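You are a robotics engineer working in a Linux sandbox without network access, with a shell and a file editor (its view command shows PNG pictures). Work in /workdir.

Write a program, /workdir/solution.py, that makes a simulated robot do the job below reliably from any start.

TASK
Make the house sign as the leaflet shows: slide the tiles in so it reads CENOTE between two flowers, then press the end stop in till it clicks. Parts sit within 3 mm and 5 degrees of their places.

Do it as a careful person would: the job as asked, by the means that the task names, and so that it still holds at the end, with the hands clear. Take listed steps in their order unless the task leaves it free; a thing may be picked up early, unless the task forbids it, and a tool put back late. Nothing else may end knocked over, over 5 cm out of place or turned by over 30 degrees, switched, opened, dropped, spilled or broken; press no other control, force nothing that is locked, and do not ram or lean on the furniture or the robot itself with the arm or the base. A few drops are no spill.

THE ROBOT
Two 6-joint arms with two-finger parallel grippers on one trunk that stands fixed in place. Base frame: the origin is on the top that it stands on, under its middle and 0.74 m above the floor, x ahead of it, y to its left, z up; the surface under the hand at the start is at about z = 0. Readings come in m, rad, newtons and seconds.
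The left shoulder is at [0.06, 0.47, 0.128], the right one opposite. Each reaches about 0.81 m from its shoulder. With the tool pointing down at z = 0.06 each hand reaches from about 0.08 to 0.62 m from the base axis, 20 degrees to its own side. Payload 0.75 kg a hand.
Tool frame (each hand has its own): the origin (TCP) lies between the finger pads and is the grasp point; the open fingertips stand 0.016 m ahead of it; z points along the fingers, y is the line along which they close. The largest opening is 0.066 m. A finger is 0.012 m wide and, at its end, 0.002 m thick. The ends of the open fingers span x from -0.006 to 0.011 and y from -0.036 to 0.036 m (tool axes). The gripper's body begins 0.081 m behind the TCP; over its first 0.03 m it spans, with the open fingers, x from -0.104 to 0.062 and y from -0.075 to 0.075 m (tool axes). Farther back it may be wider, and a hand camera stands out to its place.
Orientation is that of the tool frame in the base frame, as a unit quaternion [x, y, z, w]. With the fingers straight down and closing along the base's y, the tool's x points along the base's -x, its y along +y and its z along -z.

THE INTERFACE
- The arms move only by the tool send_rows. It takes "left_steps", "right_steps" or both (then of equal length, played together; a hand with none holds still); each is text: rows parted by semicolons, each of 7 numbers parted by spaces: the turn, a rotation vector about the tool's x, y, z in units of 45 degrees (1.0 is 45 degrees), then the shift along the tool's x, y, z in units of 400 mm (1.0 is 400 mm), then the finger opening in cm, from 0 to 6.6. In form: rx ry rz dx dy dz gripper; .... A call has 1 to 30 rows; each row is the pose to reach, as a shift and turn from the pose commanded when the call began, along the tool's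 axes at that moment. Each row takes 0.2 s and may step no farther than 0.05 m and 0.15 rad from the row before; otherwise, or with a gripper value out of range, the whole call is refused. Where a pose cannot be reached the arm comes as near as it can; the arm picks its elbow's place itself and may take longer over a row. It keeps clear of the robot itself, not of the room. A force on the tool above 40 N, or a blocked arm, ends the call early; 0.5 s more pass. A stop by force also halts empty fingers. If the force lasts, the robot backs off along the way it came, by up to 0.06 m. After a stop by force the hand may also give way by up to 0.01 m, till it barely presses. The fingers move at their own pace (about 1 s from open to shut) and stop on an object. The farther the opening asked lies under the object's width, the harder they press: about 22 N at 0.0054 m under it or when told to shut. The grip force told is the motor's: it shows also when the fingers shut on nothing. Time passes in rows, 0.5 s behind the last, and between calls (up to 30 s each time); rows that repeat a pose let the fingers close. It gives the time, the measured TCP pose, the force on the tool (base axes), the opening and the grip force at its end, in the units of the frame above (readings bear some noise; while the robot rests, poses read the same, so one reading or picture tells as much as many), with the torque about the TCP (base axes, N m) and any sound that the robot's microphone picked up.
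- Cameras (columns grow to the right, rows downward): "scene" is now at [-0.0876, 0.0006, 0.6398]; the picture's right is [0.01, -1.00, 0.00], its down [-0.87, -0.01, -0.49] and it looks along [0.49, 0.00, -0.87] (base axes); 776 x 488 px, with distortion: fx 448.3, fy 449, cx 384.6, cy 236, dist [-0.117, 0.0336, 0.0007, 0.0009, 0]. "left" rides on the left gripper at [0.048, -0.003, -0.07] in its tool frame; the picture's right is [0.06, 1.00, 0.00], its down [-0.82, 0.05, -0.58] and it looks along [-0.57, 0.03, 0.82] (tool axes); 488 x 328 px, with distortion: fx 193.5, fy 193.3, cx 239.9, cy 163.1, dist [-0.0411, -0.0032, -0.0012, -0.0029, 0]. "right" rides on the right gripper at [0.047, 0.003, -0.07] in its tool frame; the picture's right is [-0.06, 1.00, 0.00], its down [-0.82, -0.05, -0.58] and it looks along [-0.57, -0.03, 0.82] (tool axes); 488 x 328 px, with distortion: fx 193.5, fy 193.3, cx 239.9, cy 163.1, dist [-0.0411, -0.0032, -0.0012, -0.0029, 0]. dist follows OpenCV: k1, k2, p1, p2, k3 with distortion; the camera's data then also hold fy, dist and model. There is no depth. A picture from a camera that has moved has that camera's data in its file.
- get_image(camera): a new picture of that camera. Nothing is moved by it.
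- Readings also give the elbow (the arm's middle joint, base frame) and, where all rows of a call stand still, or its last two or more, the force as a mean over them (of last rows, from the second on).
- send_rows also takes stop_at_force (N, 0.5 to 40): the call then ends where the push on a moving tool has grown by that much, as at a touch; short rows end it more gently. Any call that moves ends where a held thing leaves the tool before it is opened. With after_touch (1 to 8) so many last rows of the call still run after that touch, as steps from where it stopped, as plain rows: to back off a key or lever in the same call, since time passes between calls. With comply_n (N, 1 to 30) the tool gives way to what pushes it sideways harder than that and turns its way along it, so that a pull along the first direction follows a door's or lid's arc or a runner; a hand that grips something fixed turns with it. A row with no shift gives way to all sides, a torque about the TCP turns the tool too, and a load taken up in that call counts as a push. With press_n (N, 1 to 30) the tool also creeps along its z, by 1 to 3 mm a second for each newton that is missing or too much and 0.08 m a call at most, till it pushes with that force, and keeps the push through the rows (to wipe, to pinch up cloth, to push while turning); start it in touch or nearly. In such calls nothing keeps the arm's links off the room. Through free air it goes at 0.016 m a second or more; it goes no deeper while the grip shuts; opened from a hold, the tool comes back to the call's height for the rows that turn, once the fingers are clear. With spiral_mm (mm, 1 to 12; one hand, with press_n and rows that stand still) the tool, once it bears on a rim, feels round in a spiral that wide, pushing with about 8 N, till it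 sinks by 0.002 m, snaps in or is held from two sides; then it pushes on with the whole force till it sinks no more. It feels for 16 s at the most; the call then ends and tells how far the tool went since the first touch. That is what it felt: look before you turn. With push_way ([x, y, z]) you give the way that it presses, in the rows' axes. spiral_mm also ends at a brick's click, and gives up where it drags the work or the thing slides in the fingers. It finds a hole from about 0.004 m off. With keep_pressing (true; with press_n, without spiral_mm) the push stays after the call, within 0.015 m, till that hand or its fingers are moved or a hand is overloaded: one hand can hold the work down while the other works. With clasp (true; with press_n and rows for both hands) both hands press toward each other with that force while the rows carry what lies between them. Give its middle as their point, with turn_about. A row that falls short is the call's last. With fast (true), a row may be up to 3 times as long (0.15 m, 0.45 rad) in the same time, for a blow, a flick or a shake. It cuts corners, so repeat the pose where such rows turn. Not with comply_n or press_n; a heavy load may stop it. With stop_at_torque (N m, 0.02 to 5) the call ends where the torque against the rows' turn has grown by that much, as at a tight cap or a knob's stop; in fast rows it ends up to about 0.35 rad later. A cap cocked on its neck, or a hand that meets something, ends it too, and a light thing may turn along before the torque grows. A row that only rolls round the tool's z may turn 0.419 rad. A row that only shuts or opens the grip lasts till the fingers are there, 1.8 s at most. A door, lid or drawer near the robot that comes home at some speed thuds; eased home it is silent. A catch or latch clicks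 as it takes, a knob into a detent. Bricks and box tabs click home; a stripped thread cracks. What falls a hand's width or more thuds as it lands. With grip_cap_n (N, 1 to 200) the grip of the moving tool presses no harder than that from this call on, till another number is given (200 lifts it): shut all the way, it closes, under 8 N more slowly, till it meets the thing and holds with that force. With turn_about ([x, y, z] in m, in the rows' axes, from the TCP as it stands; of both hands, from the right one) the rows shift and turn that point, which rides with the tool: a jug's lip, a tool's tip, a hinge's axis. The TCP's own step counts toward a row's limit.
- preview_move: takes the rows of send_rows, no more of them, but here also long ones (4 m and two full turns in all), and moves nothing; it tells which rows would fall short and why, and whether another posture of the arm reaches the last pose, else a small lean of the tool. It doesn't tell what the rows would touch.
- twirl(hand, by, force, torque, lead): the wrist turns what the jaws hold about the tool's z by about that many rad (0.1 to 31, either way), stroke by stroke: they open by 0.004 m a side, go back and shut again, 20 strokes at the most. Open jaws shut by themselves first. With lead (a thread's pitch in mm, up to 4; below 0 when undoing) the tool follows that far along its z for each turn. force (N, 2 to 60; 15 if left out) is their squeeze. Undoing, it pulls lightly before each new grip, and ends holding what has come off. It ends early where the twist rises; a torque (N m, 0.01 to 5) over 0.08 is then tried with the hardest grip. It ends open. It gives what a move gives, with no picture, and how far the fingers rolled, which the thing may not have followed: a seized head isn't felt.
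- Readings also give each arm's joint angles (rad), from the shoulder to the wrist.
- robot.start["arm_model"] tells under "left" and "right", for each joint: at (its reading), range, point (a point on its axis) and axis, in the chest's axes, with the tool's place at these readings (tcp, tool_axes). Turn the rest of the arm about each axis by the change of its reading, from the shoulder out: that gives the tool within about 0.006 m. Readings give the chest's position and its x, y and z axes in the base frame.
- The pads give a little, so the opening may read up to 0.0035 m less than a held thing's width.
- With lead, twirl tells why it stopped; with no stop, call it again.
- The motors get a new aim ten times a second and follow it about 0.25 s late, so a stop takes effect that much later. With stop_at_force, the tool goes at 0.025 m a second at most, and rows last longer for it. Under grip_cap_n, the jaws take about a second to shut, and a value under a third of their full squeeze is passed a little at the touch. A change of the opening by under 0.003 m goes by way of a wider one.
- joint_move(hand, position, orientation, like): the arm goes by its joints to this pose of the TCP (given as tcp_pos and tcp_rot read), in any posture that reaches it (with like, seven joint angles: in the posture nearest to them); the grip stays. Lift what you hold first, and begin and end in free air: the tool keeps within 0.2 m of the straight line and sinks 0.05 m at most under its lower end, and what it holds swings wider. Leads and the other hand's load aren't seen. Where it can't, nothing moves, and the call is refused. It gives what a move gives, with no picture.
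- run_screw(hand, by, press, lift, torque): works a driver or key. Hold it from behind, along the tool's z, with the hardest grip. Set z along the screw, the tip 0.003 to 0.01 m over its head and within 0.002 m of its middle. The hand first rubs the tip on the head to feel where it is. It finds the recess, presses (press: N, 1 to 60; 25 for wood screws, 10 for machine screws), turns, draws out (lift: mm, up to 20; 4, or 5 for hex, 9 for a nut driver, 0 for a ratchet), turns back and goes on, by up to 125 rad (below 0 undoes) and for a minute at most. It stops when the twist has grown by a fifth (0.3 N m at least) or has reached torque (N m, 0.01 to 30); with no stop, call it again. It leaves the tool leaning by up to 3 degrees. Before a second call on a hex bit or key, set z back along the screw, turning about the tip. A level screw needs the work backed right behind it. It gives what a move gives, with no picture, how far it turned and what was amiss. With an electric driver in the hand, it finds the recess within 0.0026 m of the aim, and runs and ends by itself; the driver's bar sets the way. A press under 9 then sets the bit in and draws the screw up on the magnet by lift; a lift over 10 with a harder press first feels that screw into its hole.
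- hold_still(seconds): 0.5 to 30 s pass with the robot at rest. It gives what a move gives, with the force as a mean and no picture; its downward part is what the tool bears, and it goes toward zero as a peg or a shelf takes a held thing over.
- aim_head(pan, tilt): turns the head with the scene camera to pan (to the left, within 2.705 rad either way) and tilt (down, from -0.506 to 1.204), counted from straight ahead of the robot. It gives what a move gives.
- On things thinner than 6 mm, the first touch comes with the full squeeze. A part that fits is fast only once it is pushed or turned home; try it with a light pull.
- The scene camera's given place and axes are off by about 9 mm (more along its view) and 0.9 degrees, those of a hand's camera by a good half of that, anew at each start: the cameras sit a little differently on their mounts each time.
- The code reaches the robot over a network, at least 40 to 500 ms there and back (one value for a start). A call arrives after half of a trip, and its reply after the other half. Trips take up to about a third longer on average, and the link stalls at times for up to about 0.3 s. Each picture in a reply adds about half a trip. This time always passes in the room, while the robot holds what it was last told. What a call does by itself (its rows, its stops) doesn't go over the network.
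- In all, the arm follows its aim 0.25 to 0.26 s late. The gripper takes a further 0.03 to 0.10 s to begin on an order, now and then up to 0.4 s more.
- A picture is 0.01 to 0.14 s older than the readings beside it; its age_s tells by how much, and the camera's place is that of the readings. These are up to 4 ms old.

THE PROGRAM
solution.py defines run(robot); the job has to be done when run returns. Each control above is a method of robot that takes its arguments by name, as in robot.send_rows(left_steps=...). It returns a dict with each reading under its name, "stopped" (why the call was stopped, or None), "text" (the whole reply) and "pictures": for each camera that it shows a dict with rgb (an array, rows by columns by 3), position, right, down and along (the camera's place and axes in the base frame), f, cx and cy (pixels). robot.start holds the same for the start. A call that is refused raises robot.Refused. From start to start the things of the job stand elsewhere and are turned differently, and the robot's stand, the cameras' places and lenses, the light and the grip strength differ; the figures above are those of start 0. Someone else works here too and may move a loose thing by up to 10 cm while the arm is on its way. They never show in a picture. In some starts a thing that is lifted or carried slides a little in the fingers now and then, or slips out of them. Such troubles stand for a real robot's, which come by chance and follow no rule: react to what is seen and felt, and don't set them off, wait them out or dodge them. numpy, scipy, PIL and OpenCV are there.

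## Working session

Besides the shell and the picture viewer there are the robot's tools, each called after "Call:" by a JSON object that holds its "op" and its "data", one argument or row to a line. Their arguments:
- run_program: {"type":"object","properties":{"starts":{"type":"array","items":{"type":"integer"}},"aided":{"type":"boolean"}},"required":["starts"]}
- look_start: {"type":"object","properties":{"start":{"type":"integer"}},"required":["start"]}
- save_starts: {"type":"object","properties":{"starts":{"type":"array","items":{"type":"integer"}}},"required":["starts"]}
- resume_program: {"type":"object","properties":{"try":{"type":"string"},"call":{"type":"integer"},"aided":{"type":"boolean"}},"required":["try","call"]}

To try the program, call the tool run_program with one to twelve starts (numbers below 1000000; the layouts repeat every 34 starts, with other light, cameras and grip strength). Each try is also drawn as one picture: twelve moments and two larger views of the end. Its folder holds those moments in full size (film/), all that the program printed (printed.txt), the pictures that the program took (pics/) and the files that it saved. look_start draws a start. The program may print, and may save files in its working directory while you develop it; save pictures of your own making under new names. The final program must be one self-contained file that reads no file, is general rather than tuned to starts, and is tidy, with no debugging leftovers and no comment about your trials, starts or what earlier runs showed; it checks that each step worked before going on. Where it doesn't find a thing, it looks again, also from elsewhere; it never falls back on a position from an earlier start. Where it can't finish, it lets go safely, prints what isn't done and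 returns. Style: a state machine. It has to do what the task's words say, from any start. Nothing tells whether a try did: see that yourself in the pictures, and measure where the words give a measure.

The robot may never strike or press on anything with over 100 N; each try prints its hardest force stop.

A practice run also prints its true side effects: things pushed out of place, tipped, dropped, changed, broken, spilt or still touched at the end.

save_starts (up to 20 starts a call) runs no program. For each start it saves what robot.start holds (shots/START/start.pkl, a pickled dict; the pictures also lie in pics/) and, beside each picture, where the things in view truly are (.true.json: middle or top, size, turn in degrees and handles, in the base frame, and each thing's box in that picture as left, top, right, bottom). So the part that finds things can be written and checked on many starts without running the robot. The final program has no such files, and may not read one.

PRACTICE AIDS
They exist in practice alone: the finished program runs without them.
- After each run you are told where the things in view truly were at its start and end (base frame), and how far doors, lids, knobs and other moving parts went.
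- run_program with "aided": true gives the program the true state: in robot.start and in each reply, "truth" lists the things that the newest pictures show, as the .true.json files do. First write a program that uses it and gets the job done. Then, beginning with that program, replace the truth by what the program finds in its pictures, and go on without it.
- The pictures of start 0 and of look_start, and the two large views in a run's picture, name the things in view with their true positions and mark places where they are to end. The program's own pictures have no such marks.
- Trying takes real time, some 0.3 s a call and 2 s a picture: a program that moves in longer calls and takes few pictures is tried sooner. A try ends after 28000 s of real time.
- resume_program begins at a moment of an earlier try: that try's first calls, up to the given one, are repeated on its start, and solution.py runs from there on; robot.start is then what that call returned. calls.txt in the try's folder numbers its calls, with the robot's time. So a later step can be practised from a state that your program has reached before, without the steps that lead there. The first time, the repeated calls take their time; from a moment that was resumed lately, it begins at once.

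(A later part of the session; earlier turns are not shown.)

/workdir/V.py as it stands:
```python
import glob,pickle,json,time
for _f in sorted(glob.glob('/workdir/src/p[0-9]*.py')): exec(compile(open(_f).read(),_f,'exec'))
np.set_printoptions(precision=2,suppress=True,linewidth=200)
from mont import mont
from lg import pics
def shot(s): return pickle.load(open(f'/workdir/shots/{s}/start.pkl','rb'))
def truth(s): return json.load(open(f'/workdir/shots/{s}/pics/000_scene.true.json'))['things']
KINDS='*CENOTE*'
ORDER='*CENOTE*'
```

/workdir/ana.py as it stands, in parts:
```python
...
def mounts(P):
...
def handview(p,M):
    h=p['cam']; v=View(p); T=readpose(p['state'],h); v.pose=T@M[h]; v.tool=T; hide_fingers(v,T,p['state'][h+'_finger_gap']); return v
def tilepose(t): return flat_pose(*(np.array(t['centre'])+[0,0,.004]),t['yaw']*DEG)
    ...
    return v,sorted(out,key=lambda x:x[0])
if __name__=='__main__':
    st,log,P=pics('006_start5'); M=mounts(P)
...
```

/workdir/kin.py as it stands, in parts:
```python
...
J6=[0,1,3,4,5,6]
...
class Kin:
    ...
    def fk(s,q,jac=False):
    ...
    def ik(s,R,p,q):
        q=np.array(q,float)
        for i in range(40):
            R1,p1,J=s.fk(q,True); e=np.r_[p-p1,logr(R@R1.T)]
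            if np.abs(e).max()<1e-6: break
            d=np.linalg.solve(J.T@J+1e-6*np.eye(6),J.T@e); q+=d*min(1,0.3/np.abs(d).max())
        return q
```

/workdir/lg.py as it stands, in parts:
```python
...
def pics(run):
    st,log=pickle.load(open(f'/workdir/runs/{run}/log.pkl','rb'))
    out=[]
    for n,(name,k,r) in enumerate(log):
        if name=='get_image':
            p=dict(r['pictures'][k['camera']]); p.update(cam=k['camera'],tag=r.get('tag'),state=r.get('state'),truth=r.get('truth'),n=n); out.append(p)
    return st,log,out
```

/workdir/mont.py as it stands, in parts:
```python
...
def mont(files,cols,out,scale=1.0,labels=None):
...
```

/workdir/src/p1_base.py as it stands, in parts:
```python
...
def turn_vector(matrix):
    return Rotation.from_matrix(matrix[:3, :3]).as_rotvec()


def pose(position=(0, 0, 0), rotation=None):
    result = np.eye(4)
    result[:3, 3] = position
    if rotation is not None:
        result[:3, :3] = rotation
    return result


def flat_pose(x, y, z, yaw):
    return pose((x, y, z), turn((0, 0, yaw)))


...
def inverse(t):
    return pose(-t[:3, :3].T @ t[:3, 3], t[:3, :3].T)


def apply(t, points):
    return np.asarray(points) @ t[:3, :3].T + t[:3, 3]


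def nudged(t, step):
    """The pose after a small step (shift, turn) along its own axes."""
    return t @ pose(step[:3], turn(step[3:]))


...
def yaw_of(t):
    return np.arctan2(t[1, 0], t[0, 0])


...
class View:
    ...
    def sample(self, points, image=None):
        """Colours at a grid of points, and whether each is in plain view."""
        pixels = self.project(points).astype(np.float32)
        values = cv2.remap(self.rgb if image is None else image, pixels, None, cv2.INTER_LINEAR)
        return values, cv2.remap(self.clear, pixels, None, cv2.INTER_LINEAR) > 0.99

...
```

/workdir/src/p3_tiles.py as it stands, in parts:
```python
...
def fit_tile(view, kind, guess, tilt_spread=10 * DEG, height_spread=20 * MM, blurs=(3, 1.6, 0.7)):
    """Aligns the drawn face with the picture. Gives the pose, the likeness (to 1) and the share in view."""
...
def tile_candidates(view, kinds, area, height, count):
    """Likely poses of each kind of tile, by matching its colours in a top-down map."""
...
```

```bash
cd /workdir; cat > ba.py <<'E'
from ana import *
from scipy.optimize import least_squares
import sys
run=sys.argv[1]
st,log,P=pics(run); M=mounts(P)
T0=[t for t in st['truth'] if 'tile' in t['name']]
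K={h:Kin(st,h) for h in M}
obs=[]
for i,p in enumerate(P):
    if p['tag']!='tile' or i==10: continue
    h=p['cam']; v=handview(p,M); q=K[h].ik(v.tool[:3,:3],v.tool[:3,3],np.array(p['state'][h+'_joint angles'])[J6])
    for j,(k,t) in enumerate(zip('*CENOTE*',T0)):
        tp=tilepose(t); a=tp[:2,3]
        if gap(tp,v.tool)>0.17: continue
        g=[x for x in tile_candidates(v,k,(a[0]-.09,a[0]+.09,a[1]-.09,a[1]+.09),0.02,3)[k] if gap(x,tp)<.035]
        if not g: continue
        f,l,sh=fit_tile(v,k,flat_pose(*g[0][:3,3],yaw_of(tp)))
        if l>.95 and sh>.7: obs.append((i,h,q,j,inverse(v.pose)@f))
pickle.dump(obs,open('obs.pkl','wb'))
def grav(Kh,q):
    R,p,J=Kh.fk(q,True); return J[2]
def solve(mode):
    def res(x,show=False):
        out=[x[:12]/3,x[12:24]/(2 if mode&1 else 1e-3),x[24:36]/np.tile([.5,.5,.5,.3,.3,.3],2)/(1 if mode&2 else 1e-3),x[36:]/np.tile([.3,.3,.3],8)]; rr=[]
        for i,h,q,j,Z in obs:
            a=6*(h=='left'); R,p=K[h].fk(q+(x[a:a+6]+x[12+a:18+a]*grav(K[h],q)/.4)*DEG)
            W=pose(p,R)@nudged(np.eye(4),x[24+a:30+a]*[MM,MM,MM,DEG,DEG,DEG])@M[h]@Z
            tp=tilepose(T0[j])@nudged(np.eye(4),np.r_[x[36+3*j:38+3*j]*MM,0,0,0,x[38+3*j]*DEG])
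            e=np.r_[(W[:3,3]-tp[:3,3])/MM,turn_vector(W@inverse(tp))/DEG]; rr.append(e)
            if show: print(i,h[0],'*CENOTE*'[j],e)
        if show is None: return np.array(rr)
        return np.concatenate(out+[(np.array(rr)/[.7,.7,.7,.8,.8,.3]).ravel()])
    x=least_squares(res,np.zeros(60),max_nfev=6).x
    print('mode',mode,'off',x[:12],'\n flex',x[12:24],'\n mount',x[24:36],'\n rms',res(x,None).std(0))
    return x,res
for m in (0,1,3): x,res=solve(m)
res(x,True)
E
OMP_NUM_THREADS=1 python3 ba.py 006_start5
```

```text
left mount [-2.83 -1.1   5.72  0.19  0.03  0.17] 0.9166666666666666
right mount [-6.88 -0.39  9.31  0.2   0.25  0.08] 0.9656862745098039
mode 0 off [ 0.52 -0.54  1.11 -0.04 -2.3   3.87  0.63  0.13  0.45 -0.69 -1.28  2.24] 
 flex [-0. -0.  0.  0.  0. -0. -0.  0.  0. -0.  0.  0.] 
 mount [-0.  0.  0. -0. -0.  0. -0.  0.  0. -0. -0. -0.] 
 rms [0.64 0.81 0.63 0.6  0.58 0.2 ]
mode 1 off [ 0.5  -0.84  1.71 -0.04 -2.34  3.85  0.59  0.14  0.36 -0.57 -1.43  2.19] 
 flex [-0.   -0.26  0.9   1.11  0.09 -0.    0.    0.04 -0.24 -1.29  1.1   0.  ] 
 mount [-0.  0.  0. -0. -0.  0. -0.  0.  0. -0. -0. -0.] 
 rms [0.61 0.76 0.58 0.61 0.58 0.2 ]
mode 3 off [ 0.64 -0.7   1.56 -0.27 -1.92  3.98  0.59  0.01  0.46 -0.52 -1.18  2.23] 
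 flex [ 0.   -0.23  1.04  0.96  0.26  0.    0.   -0.03 -0.09  0.56  0.17  0.  ] 
 mount [-0.53  0.07  0.32 -0.52 -0.2   0.04 -0.82  0.54  0.38 -0.07 -0.3  -0.02] 
 rms [0.38 0.49 0.53 0.58 0.52 0.2 ]
1 r E [-1.11 -0.25  0.8   0.45  1.09  0.15]
2 r E [ 0.45  0.41 -0.45  0.04 -0.22 -0.01]
3 r E [ 0.14  0.22 -0.54 -0.59  0.47  0.09]
3 r * [ 0.32 -0.51  0.32 -0.37 -0.13 -0.24]
4 r * [-0.22  0.08  0.09 -0.47  0.09  0.11]
4 r E [ 0.04 -0.05 -0.3   1.33  0.67 -0.19]
4 r * [-0.09 -0.01  0.09  0.06  0.08  0.12]
5 r E [-0.32 -0.79  0.16  0.16  0.27  0.05]
5 r * [-0.33 -0.89 -0.11 -0.53 -0.25 -0.05]
6 r * [ 0.18 -0.23 -0.18 -0.07 -0.17  0.25]
7 r * [ 0.98  0.42  0.48  0.4   0.21 -0.15]
7 r O [ 1.08  0.37  0.28  0.38 -0.18 -0.07]
7 r * [ 0.66  0.35  0.97 -0.39 -0.36 -0.02]
8 r * [ 0.01  0.26 -0.17 -0.41  0.51  0.16]
8 r O [-0.28  0.28 -0.41  1.03  0.3   0.4 ]
9 r * [ 0.21  0.14  0.43 -0.44 -0.01 -0.01]
11 r O [-0.52  0.31 -0.24 -0.74  0.65 -0.06]
11 r E [-0.41  0.44 -1.14 -0.44 -0.1  -0.06]
12 r O [-0.27  0.18  0.27  0.38 -0.87 -0.55]
32 l N [-0.51  1.2   0.9   0.36  0.29 -0.12]
32 l T [-0.7   1.57  1.02 -0.28 -0.27  0.12]
33 l C [ 0.11 -0.6  -1.1  -0.53  0.03  0.24]
33 l N [ 0.2   0.01 -0.09 -0.97  1.31 -0.09]
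33 l T [ 0.14  0.06 -0.59 -0.93  0.16  0.09]
34 l N [ 0.13 -0.12 -0.44 -0.26  0.89 -0.02]
34 l T [-0.04  0.07 -0.26 -0.7   0.51 -0.06]
35 l C [-0.08 -0.31 -0.24 -0.49 -0.25 -0.09]
35 l N [ 0.5  -0.59  0.63 -0.09  0.53  0.23]
35 l T [ 0.22 -0.18  0.2   0.24  0.19 -0.11]
35 l E [-0.09 -0.15 -0.46  0.26  0.01  0.06]
36 l C [-0.24  0.12  0.15 -0.53 -0.37  0.  ]
36 l T [-0.19  0.22  0.82 -1.24  1.17 -0.09]
37 l C [-0.12 -0.35 -0.46 -0.47  0.28  0.04]
37 l T [ 0.05 -0.24 -0.25 -0.48  0.64 -0.  ]
38 l C [ 0.09 -0.16 -0.02  0.83 -0.38 -0.33]
38 l T [ 0.61 -0.33  0.71  1.38 -0.65 -0.44]
38 l E [-0.22 -0.03 -0.35  0.32 -0.44  0.03]
39 l C [ 0.08  0.12 -0.12 -0.23  0.37 -0.02]
39 l T [-0.03 -0.17  1.49  1.13  2.01  0.45]
40 l C [0.17 0.08 0.12 0.25 0.2  0.03]
40 l O [ 0.21  0.98  0.52 -0.29  0.62 -0.52]
40 l E [0.29 0.6  0.27 0.42 0.31 0.19]
41 l * [ 0.2  -0.43  0.35  0.05  0.2  -0.13]
41 l O [ 0.13 -1.07 -0.35 -0.53 -0.49  0.17]
41 l E [ 0.37 -0.81 -0.28 -0.6  -0.27 -0.13]
42 l O [-0.24 -0.46 -0.18 -0.6  -0.21  0.45]
42 l E [-0.24  0.07  0.04 -0.41 -0.01 -0.21]
43 l * [ 0.28  0.42 -0.23 -0.03  0.46 -0.06]
43 l O [-0.04 -0.53 -0.82 -0.37  0.47  0.08]
43 l E [-0.02 -0.29 -0.31  0.56  0.07  0.12]
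```

```bash
cd /workdir; cat > fr1.py <<'E'
from ana import *
st,log,P=pics('006_start5'); M=mounts(P)
off=np.array([ 0.52,-0.54,1.11,-0.04,-2.3,3.87])*DEG
K=Kin(st,'right')
def calview(p):
    v=handview(p,M); q=K.ik(v.tool[:3,:3],v.tool[:3,3],np.array(p['state']['right_joint angles'])[J6]); R,t=K.fk(q+off); v.tool=pose(t,R); v.pose=v.tool@M['right']; return v
F=flat_pose(.18,-.007,0,-102*DEG)
def rect(v,F,w,u0,u1,v0,v1,z=5,gam=.55):
    U,Vv=np.meshgrid(np.arange(u0,u1,1/z),np.arange(v1,v0,-1/z))
    im,_=v.sample(apply(F,np.stack([U,Vv,0*U+w],-1)*MM)); im=(255*np.clip(im[...,::-1]/200,0,1)**gam).astype(np.uint8).copy()
    for u in range(u0,u1,10):
        cv2.putText(im,str(u),(int((u-u0)*z)-8,12),0,.35,(0,255,255),1)
        for y in range(v0,v1,10): cv2.circle(im,(int((u-u0)*z),int((v1-y)*z)),1,(0,0,255),-1)
    for y in range(v0,v1,10): cv2.putText(im,str(y),(2,int((v1-y)*z)+4),0,.35,(0,255,255),1)
    return im
if __name__=='__main__':
    mont([rect(calview(P[i]),F,w,120,240,-80,60) for i,w in ((14,8),(16,8),(17,8),(14,21),(16,21),(18,21))],3,'v/a.png')
E
python3 fr1.py
```

```text
left mount [-2.83 -1.1   5.72  0.19  0.03  0.17] 0.9166666666666666
right mount [-6.88 -0.39  9.31  0.2   0.25  0.08] 0.9656862745098039
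```

View /workdir/v/a.png

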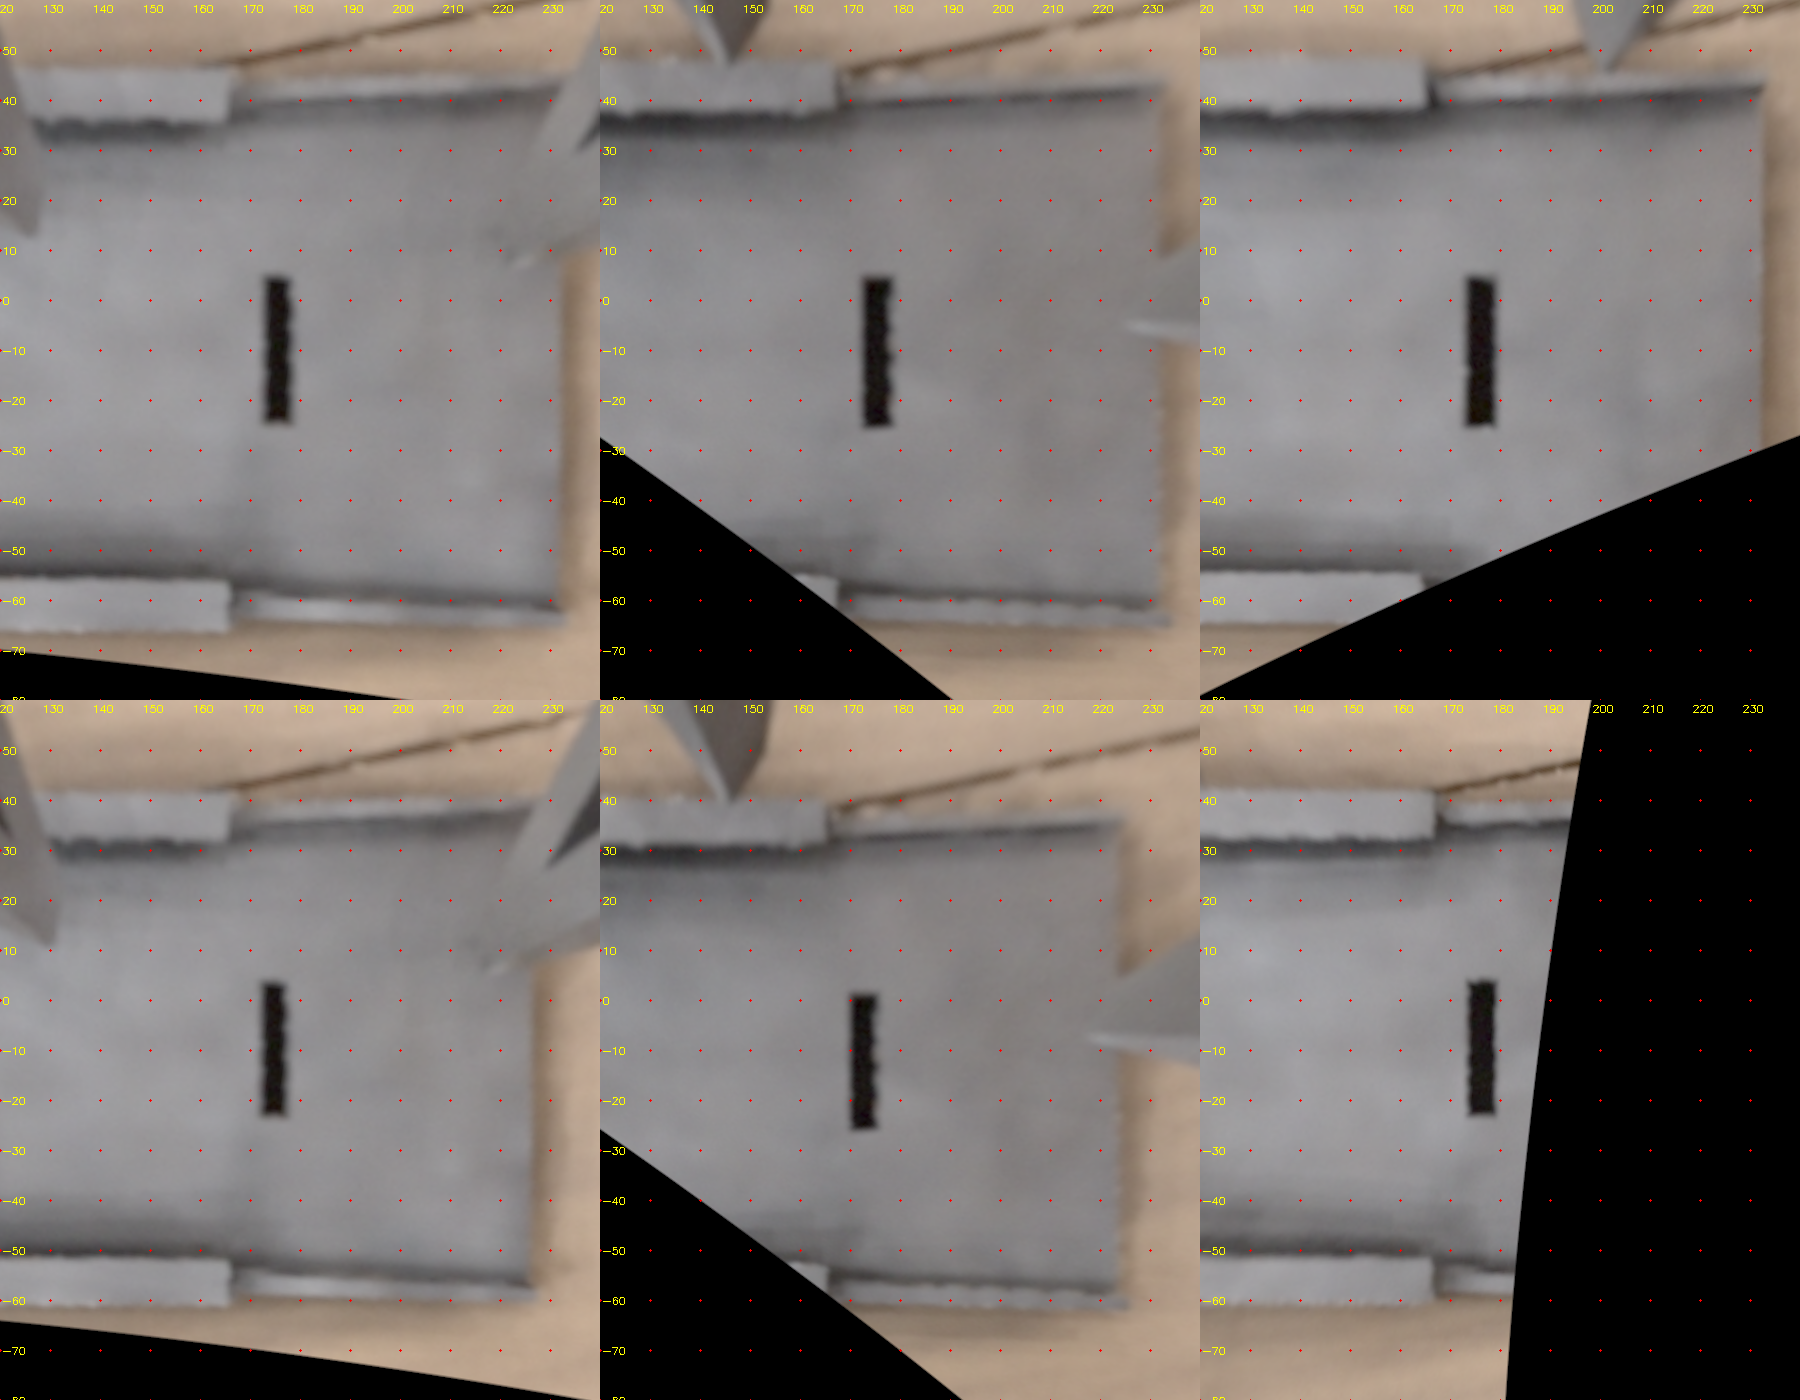

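```bash
cd /workdir; ls -la . src runs; cat src/p1_base.py
```

```text
.:
total 3404
drwxr-xr-x  8 agent agent    4096 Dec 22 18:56 .
drwxr-xr-x 22 root  root     4096 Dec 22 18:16 ..
-rw-r--r--  1 agent agent     434 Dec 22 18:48 V.py
-rw-r--r--  1 agent agent    1036 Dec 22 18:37 a2.py
-rw-r--r--  1 agent agent    1950 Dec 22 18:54 ana.py
-rw-r--r--  1 agent agent    1850 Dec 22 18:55 ba.py
-rw-r--r--  1 agent agent    1095 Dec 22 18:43 cam.py
-rw-r--r--  1 agent agent    1333 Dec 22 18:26 e1.py
-rw-r--r--  1 agent agent    1190 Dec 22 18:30 e2.py
-rw-r--r--  1 agent agent    2663 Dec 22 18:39 e3.py
-rw-r--r--  1 agent agent 3355385 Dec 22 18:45 faces.pkl
-rw-r--r--  1 agent agent    1035 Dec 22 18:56 fr1.py
-rw-r--r--  1 agent agent    1417 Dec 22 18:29 kin.py
-rw-r--r--  1 agent agent     362 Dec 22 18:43 lg.py
-rw-r--r--  1 agent agent     628 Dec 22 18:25 mont.py
-rw-r--r--  1 agent agent   10479 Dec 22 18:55 obs.pkl
drwxr-xr-x  2 agent agent    4096 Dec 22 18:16 pics
drwxr-xr-x  8 agent agent    4096 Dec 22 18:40 runs
drwxr-xr-x 42 agent agent    4096 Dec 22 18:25 shots
-rw-r--r--  1 agent agent    6145 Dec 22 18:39 solution.py
drwxr-xr-x  2 agent agent    4096 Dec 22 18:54 src
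drwxr-xr-x  3 agent agent    4096 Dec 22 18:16 start0
-rw-r--r--  1 agent agent    2291 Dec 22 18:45 t1.py
-rw-r--r--  1 agent agent    2319 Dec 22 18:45 t2.py
-rw-r--r--  1 agent agent     670 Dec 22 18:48 t3.py
-rw-r--r--  1 agent agent     844 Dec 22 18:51 t4.py
-rw-r--r--  1 agent agent    4079 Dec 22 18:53 t5.py
drwxr-xr-x  2 agent agent    4096 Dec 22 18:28 v
-rw-r--r--  1 agent agent    2065 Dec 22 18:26 xlib.py

runs:
total 32
drwxr-xr-x 8 agent agent 4096 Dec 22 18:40 .
drwxr-xr-x 8 agent agent 4096 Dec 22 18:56 ..
drwxr-xr-x 3 agent agent 4096 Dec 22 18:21 002_start1
drwxr-xr-x 4 agent agent 4096 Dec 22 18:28 004_start0
drwxr-xr-x 4 agent agent 4096 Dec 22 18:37 005_start0
drwxr-xr-x 4 agent agent 4096 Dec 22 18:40 006_start0
drwxr-xr-x 4 agent agent 4096 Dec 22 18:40 006_start10
drwxr-xr-x 4 agent agent 4096 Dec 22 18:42 006_start5

src:
total 36
drwxr-xr-x 2 agent agent 4096 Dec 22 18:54 .
drwxr-xr-x 8 agent agent 4096 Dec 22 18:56 ..
-rw-r--r-- 1 agent agent 4935 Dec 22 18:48 p1_base.py
-rw-r--r-- 1 agent agent 3677 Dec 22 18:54 p25_fingers.py
-rw-r--r-- 1 agent agent 3204 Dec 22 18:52 p2_edges.py
-rw-r--r-- 1 agent agent 8819 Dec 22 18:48 p3_tiles.py
import functools

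import cv2
import numpy as np
from scipy import ndimage
from scipy.spatial.transform import Rotation

MM = 0.001
DEG = np.pi / 180
UP = np.array([0.0, 0.0, 1.0])


# ---------------------------------------------------------------- poses (4 x 4)

def turn(vector):
    """Rotation matrix of a rotation vector."""
    return cv2.Rodrigues(np.asarray(vector, float))[0]


def turn_vector(matrix):
    return Rotation.from_matrix(matrix[:3, :3]).as_rotvec()


def pose(position=(0, 0, 0), rotation=None):
    result = np.eye(4)
    result[:3, 3] = position
    if rotation is not None:
        result[:3, :3] = rotation
    return result


def flat_pose(x, y, z, yaw):
    return pose((x, y, z), turn((0, 0, yaw)))


def shift(x=0.0, y=0.0, z=0.0):
    return pose((x, y, z))


def spin(x=0.0, y=0.0, z=0.0):
    return pose(rotation=turn((x, y, z)))


def inverse(t):
    return pose(-t[:3, :3].T @ t[:3, 3], t[:3, :3].T)


def apply(t, points):
    return np.asarray(points) @ t[:3, :3].T + t[:3, 3]


def nudged(t, step):
    """The pose after a small step (shift, turn) along its own axes."""
    return t @ pose(step[:3], turn(step[3:]))


def step_between(a, b):
    relative = inverse(a) @ b
    return np.r_[relative[:3, 3], turn_vector(relative)]


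def yaw_of(t):
    return np.arctan2(t[1, 0], t[0, 0])


def tilt_of(t):
    return np.arccos(np.clip(t[2, 2], -1, 1))


def wrapped(angle, period=2 * np.pi):
    return (angle + period / 2) % period - period / 2


def gap(a, b):
    """Level distance between two poses."""
    return np.linalg.norm(a[:2, 3] - b[:2, 3])


def skew(v):
    return np.array([[0, -v[2], v[1]], [v[2], 0, -v[0]], [-v[1], v[0], 0]])


# ---------------------------------------------------------------- pictures

class View:
    """A picture with its lens and the camera's pose in the base frame."""

    def __init__(self, picture):
        self.rgb = np.asarray(picture["rgb"], np.float32)
        axes = np.array([picture["right"], picture["down"], picture["along"]]).T
        self.pose = pose(picture["position"], Rotation.from_matrix(axes).as_matrix())
        self.lens = np.array([[picture["f"], 0, picture["cx"]],
                              [0, picture.get("fy", picture["f"]), picture["cy"]], [0, 0, 1.0]])
        self.distortion = np.array(picture.get("dist", np.zeros(5)), float)
        self.clear = np.zeros(self.rgb.shape[:2], np.float32)
        self.clear[2:-2, 2:-2] = 1

    def project(self, points):
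        local = (np.asarray(points) - self.pose[:3, 3]) @ self.pose[:3, :3]
        depth = np.maximum(local[..., 2], 1e-4)
        x, y = local[..., 0] / depth, local[..., 1] / depth
        k1, k2, p1, p2, k3 = self.distortion
        r = x * x + y * y
        near = np.minimum(r, 4.0)
        gain = 1 + near * (k1 + near * (k2 + near * k3))
        u = x * gain + 2 * p1 * x * y + p2 * (near + 2 * x * x)
        v = y * gain + p1 * (near + 2 * y * y) + 2 * p2 * x * y
        pixels = np.stack([u * self.lens[0, 0] + self.lens[0, 2], v * self.lens[1, 1] + self.lens[1, 2]], -1)
        return np.where((r < 6)[..., None], pixels, -1e3)

    def rays(self, pixels):
        flat = cv2.undistortPointsIter(np.array(pixels, float).reshape(-1, 1, 2), self.lens, self.distortion,
                                       None, None, (cv2.TERM_CRITERIA_COUNT, 20, 0)).reshape(-1, 2)
        return np.c_[flat, np.ones(len(flat))] @ self.pose[:3, :3].T

    def pixel_size(self, point):
        """Metres that a pixel covers at a point."""
        return max((point - self.pose[:3, 3]) @ self.pose[:3, 2], 0.02) / self.lens[0, 0]

    def sample(self, points, image=None):
        """Colours at a grid of points, and whether each is in plain view."""
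        pixels = self.project(points).astype(np.float32)
        values = cv2.remap(self.rgb if image is None else image, pixels, None, cv2.INTER_LINEAR)
        return values, cv2.remap(self.clear, pixels, None, cv2.INTER_LINEAR) > 0.99

    def top_down(self, area, height, cell):
        """The picture laid on a level plane: rows along x, columns along y."""
        x0, x1, y0, y1 = area
        x, y = np.meshgrid(np.arange(x0, x1, cell), np.arange(y0, y1, cell), indexing="ij")
        points = np.stack([x, y, np.full_like(x, height)], -1)
        smoothing = 0.4 * cell / self.pixel_size(points.mean((0, 1)))
        return (points, *self.sample(points, blurred(self.rgb, smoothing)))


def blurred(image, sigma):
    return cv2.GaussianBlur(image, (0, 0), sigma) if sigma > 0.25 else image


def blurred_within(image, mask, sigma):
    mask = mask.astype(np.float32)
    return blurred(image * mask, sigma) / np.maximum(blurred(mask, sigma), 1e-3)


def peaks(score, count, spacing):
    """Indices of the highest local maxima."""
    found = np.argwhere((score == ndimage.maximum_filter(score, spacing)) & (score > 0))
    return [tuple(k) for k in found[np.argsort(-score[tuple(found.T)])[:count]]]
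```

```bash
cd /workdir; cat src/p2_edges.py src/p25_fingers.py src/p3_tiles.py
```

```text
# ---------------------------------------------------------------- fitting outlines to pictures

def edge_samples(segments, spacing):
    """Points along segments, with the way that each segment runs and its number."""
    points, ways, numbers = [], [], []
    for number, (a, b) in enumerate(np.asarray(segments, float)):
        length = np.linalg.norm(b - a)
        count = max(2, int(length / spacing))
        points.append(a + (b - a) * ((np.arange(count) + 0.5) / count)[:, None])
        ways.append(np.tile((b - a) / length, (count, 1)))
        numbers += [number] * count
    return np.concatenate(points), np.concatenate(ways), np.array(numbers)


def seek_edges(view, image, points, ways, reach):
    """Looks across an outline for the rise of the image from its left side to its right.

    Gives each point's normal in the picture, the edge's offset along it and the rise per pixel (0 if unseen).
    """
    pixels = view.project(points)
    along = view.project(points + 0.5 * MM * ways) - pixels
    along /= np.linalg.norm(along, axis=1)[:, None] + 1e-9
    normals = np.c_[-along[:, 1], along[:, 0]]
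    offsets = np.arange(-reach - 2, reach + 2.01, 0.5)
    grid = (pixels[:, None] + offsets[None, :, None] * normals[:, None]).astype(np.float32)
    profile = sum(cv2.remap(image, grid + np.float32(side * along[:, None]), None, cv2.INTER_LINEAR)
                  for side in (-1.5, 0, 1.5)) / 3
    clear = ndimage.minimum_filter1d(cv2.remap(view.clear, grid, None, cv2.INTER_LINEAR), 7, axis=1) > 0.99
    rise = 2 * ndimage.gaussian_filter1d(profile, 1.4, axis=1, order=1, mode="nearest") * clear
    best = (rise * np.exp(-0.5 * (offsets / (reach + 1)) ** 2))[:, 1:-1].argmax(1) + 1
    rows = np.arange(len(points))
    for _ in range(2):
        best = np.clip(best + (rise[rows, best + 1] > rise[rows, best]) - (rise[rows, best - 1] > rise[rows, best]),
                       1, len(offsets) - 2)
    before, peak, after = (rise[rows, best + k] for k in (-1, 0, 1))
    offset = offsets[best] + 0.25 * (before - after) / np.minimum(before - 2 * peak + after, -1e-6)
    good = (peak >= np.maximum(before, after)) & clear[rows, best - 1] & clear[rows, best + 1] & clear[:, len(offsets) // 2]
    return normals, np.where(good, offset, 0), np.where(good, np.maximum(peak, 0), 0)


def edge_slopes(view, thing, local, normals):
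    """How far points of a thing move across their edges, in pixels, for each small step of its pose."""
    now = view.project(apply(thing, local))
    return np.stack([((view.project(apply(nudged(thing, step), local)) - now) * normals).sum(1) / 1e-5
                     for step in np.eye(6) * 1e-5], 1)


def robust_step(slopes, offsets, weights, scale, stiffness, pull):
    """The step that best explains the offsets (pixels) while a prior pulls toward its guess."""
    step = np.zeros(slopes.shape[1])
    for width in (3 * scale, 1.5 * scale, scale, scale):
        weight = weights / (1 + ((offsets - slopes @ step) / width) ** 2) ** 2 / scale ** 2
        information = (slopes.T * weight) @ slopes
        step = np.linalg.solve(information + stiffness, (slopes.T * weight) @ offsets + stiffness @ pull)
    return step, information


# ---------------------------------------------------------------- the fingers in a hand's camera

# Corners of one finger's outline in tool axes, y counted from its pad: tip (two), knuckle, root.
TIP_NEAR, TIP_FAR = np.array([8.73, 0.61, 15.25]) * MM, np.array([-0.98, 0.12, 14.15]) * MM
KNUCKLE, ROOT = np.array([18.8, 23.4, -35.9]) * MM, np.array([-26.5, 7.3, -56.0]) * MM
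TIP = np.array([3.9, 0, 15.5]) * MM


def finger_outline(opening):
    """Sample points and their ways; the finger lies to the right of each, as seen in the picture."""
    parts = []
    for a, b, first, last, count in ((TIP_NEAR, KNUCKLE, 0.04, 0.7, 22), (TIP_FAR, TIP_NEAR, 0.2, 0.8, 4),
                                     (ROOT, TIP_FAR, 0.05, 0.97, 25)):
        points = a + (b - a) * np.linspace(first, last, count)[:, None] + (0, opening / 2, 0)
        ways = np.tile((b - a) / np.linalg.norm(b - a), (count, 1))
        parts += [(points, ways), (points * (1, -1, 1), ways * (-1, 1, -1))]
    return [np.concatenate(part) for part in zip(*parts)]


def fit_fingers(views, openings):
    """Where the fingers are against their reading, for views whose poses are in tool axes.

    Gives that pose and the share of the outline that was found on it.
    """
    outlines = [finger_outline(opening) for opening in openings]
    images = [-np.sqrt(view.rgb.max(2)) for view in views]
    steps = np.arange(-16, 16.1, 2) * MM
    shifts = np.stack(np.meshgrid(steps, steps[3:-3], steps), -1).reshape(-1, 1, 3)
    score = 0
    for view, image, (points, ways) in zip(views, images, outlines):
        normals = seek_edges(view, image, points, ways, 1)[0]
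        pixels, smooth = view.project(points + shifts), blurred(image, 1.5)
        inner, outer = (cv2.remap(smooth, np.float32(pixels + side * normals), None, cv2.INTER_LINEAR,
                                  borderMode=cv2.BORDER_REPLICATE) for side in (4, -4))
        score = score + np.clip(inner - outer, -1.5, 1.5).mean(1)
    fingers = pose(shifts[np.argmax(score), 0])
    stiffness = np.diag(1 / np.r_[[5 * MM] * 3, [0.3 * DEG] * 3] ** 2)
    for reach in (9, 6, 4, 2, 2):
        rows = []
        for view, image, (points, ways) in zip(views, images, outlines):
            normals, offsets, rises = seek_edges(view, image, apply(fingers, points), ways @ fingers[:3, :3].T, reach)
            rows.append((edge_slopes(view, fingers, points, normals), offsets, np.clip(rises / 0.35, 0, 1) ** 2))
        slopes, offsets, weights = (np.concatenate(part) for part in zip(*rows))
        fingers = nudged(fingers, robust_step(slopes, offsets, 0.15 * weights, max(0.5, reach / 4), stiffness,
                                              step_between(fingers, np.eye(4)))[0])
    return fingers, np.mean((np.abs(offsets) < 0.8) & (weights > 0.3))


def hide(view, corners, margin):
    """Marks the outline through these points as not in plain view."""
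    outline = np.round(view.project(corners)).astype(np.int32)
    cv2.fillPoly(view.clear, [outline], 0)
    cv2.polylines(view.clear, [outline], True, 0, 2 * margin + 1)


def hide_fingers(view, tool, opening):
    height, width = view.clear.shape
    corners = np.array([TIP_NEAR + 0.72 * (KNUCKLE - TIP_NEAR), TIP_NEAR, TIP_FAR, ROOT]) + (0, opening / 2, 0)
    for side in (1, -1):
        pixels = view.project(apply(tool, corners * (1, side, 1)))
        border = width / 2 * (1 + 1.2 * side)
        rest = [(pixels[-1, 0], 1.2 * height), (border, 1.2 * height), (border, pixels[0, 1] - 12)]
        outline = np.round(np.vstack([pixels, rest])).astype(np.int32)
        cv2.fillPoly(view.clear, [outline], 0)
        cv2.polylines(view.clear, [outline], True, 0, 5)


# ---------------------------------------------------------------- tiles
# A tile's pose is that of its painted face: x to the reader's right, y to the letter's top.

TILE_WIDTH, TILE_LENGTH, TILE_THICKNESS = 48 * MM, 95 * MM, 8 * MM
SIGN = "*CENOTE*"
SAME_UPSIDE_DOWN = "*NO"
WHITE, INK_BLUE, WOOD = (235, 235, 230), (35, 60, 150), (85, 68, 55)
GROUND_AND_INK = {"*": ((220, 220, 220), INK_BLUE), "C": ((40, 75, 175), WHITE), "E": ((215, 165, 20), (30, 40, 100)),
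                  "N": ((40, 112, 65), WHITE), "O": ((218, 92, 25), WHITE), "T": ((162, 30, 42), WHITE)}
FACE_CELL = 0.25


def oval(first, last):
    angles = np.linspace(first, last, 41) * DEG
    return list(zip(11.9 * np.cos(angles), 22.85 * np.sin(angles)))


STROKES = {"C": [oval(44.3, 315.7)], "O": [oval(0, 360)],
           "E": [[(11.7, 22), (-9.5, 22), (-9.5, -22), (11.7, -22)], [(-9.5, 0), (7.7, 0)]],
           "N": [[(-11.1, -22.9), (-11.1, 22.9), (11.1, -22.9), (11.1, 22.9)]],
           "T": [[(-13.5, 21.8), (13.5, 21.8)], [(0, 21.8), (0, -23)]]}


@functools.cache
def tile_face(kind):
    """How much ink lies on each cell of the face (rows along y)."""
    x, y = np.meshgrid(np.arange(-24, 24.01, FACE_CELL), np.arange(-47.5, 47.51, FACE_CELL))

    def inside(distance):
        return np.clip(0.5 - distance / FACE_CELL, 0, 1)

    def rosette(x, y, petals, root, widest, tip, half):
        angle, radius = wrapped(np.arctan2(y, x), 2 * np.pi / petals), np.hypot(x, y)
        u, v = radius * np.cos(angle), np.abs(radius * np.sin(angle))
        return inside(np.maximum((v * (widest - root) - half * (u - root)) / np.hypot(half, widest - root),
                                 (v * (tip - widest) + half * (u - tip)) / np.hypot(half, tip - widest)))

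    small = (6, 0, 4.2, 4.85, 1.0)
    ink = sum(rosette(x - across, np.abs(y) - 36.1, *small) for across in (-15.36, 0, 15.36))
    if kind == "*":
        ink += rosette(x, y, 10, 4.3, 15.9, 19.9, 3.7) + 0.7 * rosette(x, np.abs(y) - 25.1, *small)
        return (ink + 0.5 * inside(np.hypot(x, y) - 3)).astype(np.float32)
    distance = np.full(x.shape, np.inf)
    for stroke in STROKES[kind]:
        for (a, b), (c, d) in zip(stroke, stroke[1:]):
            along = np.clip(((x - a) * (c - a) + (y - b) * (d - b)) / ((c - a) ** 2 + (d - b) ** 2), 0, 1)
            distance = np.minimum(distance, np.hypot(x - a - along * (c - a), y - b - along * (d - b)))
    return (ink + inside(distance - 3.15)).astype(np.float32)


def ink_at(kind, x, y, blur):
    cells = np.stack([x / MM + 24, y / MM + 47.5], -1) / FACE_CELL
    return cv2.remap(blurred(tile_face(kind), blur / MM / FACE_CELL), cells.astype(np.float32), None, cv2.INTER_LINEAR)


def fit_tile(view, kind, guess, tilt_spread=10 * DEG, height_spread=20 * MM, blurs=(3, 1.6, 0.7)):
    """Aligns the drawn face with the picture. Gives the pose, the likeness (to 1) and the share in view."""
    pixel = view.pixel_size(guess[:3, 3])
    ground, ink = np.array(GROUND_AND_INK[kind], np.float32)
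    channel = (ink - ground) / np.abs(ink - ground).sum() + np.sign((ink - ground).sum()) / 3
    image = blurred(view.rgb @ channel.astype(np.float32), 0.5)
    stiffness = np.array([0, 0, 1 / height_spread, 1 / tilt_spread, 1 / tilt_spread, 0]) ** 2 + 1
    tile, likeness, share = guess, 0.0, 0.0
    for blur in np.array(blurs) * MM:
        cell = max(0.6 * blur, min(0.8 * pixel, 1.2 * MM), 0.6 * MM)
        rim = min(1.2 * MM + pixel, 3 * MM)
        x, y = np.meshgrid(np.arange(rim - TILE_WIDTH / 2, TILE_WIDTH / 2 - rim, cell),
                           np.arange(rim - TILE_LENGTH / 2, TILE_LENGTH / 2 - rim, cell))
        points = np.stack([x, y, 0 * x], -1)
        drawn = ink_at(kind, x, y, 0.9 * pixel)
        for _ in range(7):
            seen, clear = view.sample(apply(tile, points), image)
            share = clear.mean()
            if share < 0.3:
                return tile, 0.0, share
            seen, wanted = (blurred_within(a, clear, blur / cell) for a in (seen, drawn))
            slope_y, slope_x = (s[clear] for s in np.gradient(wanted, cell))
            seen, wanted, p = seen[clear], wanted[clear], points[clear]
            u, v = p[:, 0] / TILE_WIDTH, p[:, 1] / TILE_LENGTH
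            shading = np.c_[np.ones_like(u), u, v, u * v, v * v, wanted, wanted * u, wanted * v]
            light = np.linalg.lstsq(shading, seen, rcond=None)[0]
            rest = seen - shading @ light
            plain = seen - shading[:, :5] @ np.linalg.lstsq(shading[:, :5], seen, rcond=None)[0]
            likeness = np.sqrt(max(0, 1 - rest.var() / (plain.var() + 1e-9))) * (light[5] > 0)
            sight = p - apply(inverse(tile), view.pose[:3, 3])
            slope = np.c_[slope_x, slope_y, -(slope_x * sight[:, 0] + slope_y * sight[:, 1]) / sight[:, 2]]
            slope *= -(light[5] + light[6] * u + light[7] * v)[:, None]
            design = np.c_[slope, np.cross(p, slope), shading]
            noise = rest.std() + 1e-3
            weight = 1 / (1 + (rest / (2 * noise)) ** 2) / noise ** 2 * cell ** 2 / (12 * (blur ** 2 + pixel ** 2))
            normal, drive = (design.T * weight) @ design + 1e-9 * np.eye(14), (design.T * weight) @ rest
            normal[:6, :6] += np.diag(stiffness)
            drive[:6] += stiffness * step_between(tile, guess)
            step = np.linalg.solve(normal, drive)[:6]
            size = np.linalg.norm(step[:3]) + 0.04 * np.linalg.norm(step[3:])
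            tile = nudged(tile, step * min(1, 12 * MM / (size + 1e-9)))
            if size < 0.08 * blur:
                break
    return tile, likeness, share


def tile_candidates(view, kinds, area, height, count):
    """Likely poses of each kind of tile, by matching its colours in a top-down map."""
    cell = 3 * MM
    points, colours, clear = view.top_down(area, height, cell)
    if clear.sum() < 100:
        return {kind: [] for kind in kinds}
    colours = np.where(clear[..., None], colours, np.median(colours[clear], 0)).astype(np.float32)
    squares = (colours ** 2).sum(-1)
    dx, dy = np.meshgrid(*[np.arange(-20, 21) * cell] * 2, indexing="ij")
    best = {kind: np.zeros(clear.shape + (2,)) for kind in kinds}
    padded = cv2.copyMakeBorder(colours, 20, 20, 20, 20, cv2.BORDER_REPLICATE)
    for yaw in np.arange(-180, 0, 10) * DEG:
        x, y = dx * np.cos(yaw) + dy * np.sin(yaw), dy * np.cos(yaw) - dx * np.sin(yaw)
        outside = np.maximum(np.abs(x) - TILE_WIDTH / 2, np.abs(y) - TILE_LENGTH / 2)
        window = (outside < 4 * MM).astype(np.float32)
        face = np.clip(0.5 - outside / cell, 0, 1)[..., None]
        spread = cv2.filter2D(squares, -1, window) - (cv2.filter2D(colours, -1, window) ** 2).sum(-1) / window.sum()
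        spread = np.sqrt(np.maximum(spread, 0) + 15 ** 2 * window.sum())
        for kind in kinds:
            ground, ink = np.array(GROUND_AND_INK[kind])
            for way in (1,) if kind in SAME_UPSIDE_DOWN else (1, -1):
                drawn = ground + (ink - ground) * ink_at(kind, way * x, way * y, 2.2 * MM)[..., None]
                drawn = face * drawn + (1 - face) * WOOD
                drawn = (drawn - drawn[window > 0].mean(0)) * window[..., None]
                drawn = (drawn / np.linalg.norm(drawn)).astype(np.float32)
                score = cv2.matchTemplate(padded, drawn, cv2.TM_CCORR) / spread
                better = score > best[kind][..., 0]
                best[kind][better, 0], best[kind][better, 1] = score[better], yaw + (way < 0) * np.pi
    return {kind: [flat_pose(*points[k], best[kind][k][1]) for k in peaks(best[kind][..., 0], count, 9)
                   if best[kind][k][0] > 0.3] for kind in kinds}


def find_tiles(view, kinds, area, height=18 * MM, count=4):
    """The tiles of those kinds in view, as (kind, pose, likeness), the surest first."""
    fits = []
    for kind, guesses in tile_candidates(view, kinds, area, height, count).items():
        for guess in guesses:
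            tries = [guess @ spin(x=lean * DEG) for lean in (0, 14, -14)]
            if kind not in SAME_UPSIDE_DOWN:
                tries += [t @ spin(z=np.pi) for t in tries]
            best = None
            for start in tries:
                fit = fit_tile(view, kind, start, height_spread=5 * MM)
                if best is None or fit[1] > best[1]:
                    best = fit
                if best[1] > 0.9:
                    break
            if best[1] > 0.72 and best[2] > 0.6 and tilt_of(best[0]) < 45 * DEG and gap(best[0], guess) < 25 * MM:
                fits.append((kind, best[0], best[1]))
    found = []
    for kind, tile, likeness in sorted(fits, key=lambda fit: -fit[2]):
        if all(gap(tile, other) > 25 * MM for _, other, _ in found) and sum(k == kind for k, _, _ in found) < SIGN.count(kind):
            found.append((kind, tile, likeness))
    return found
```

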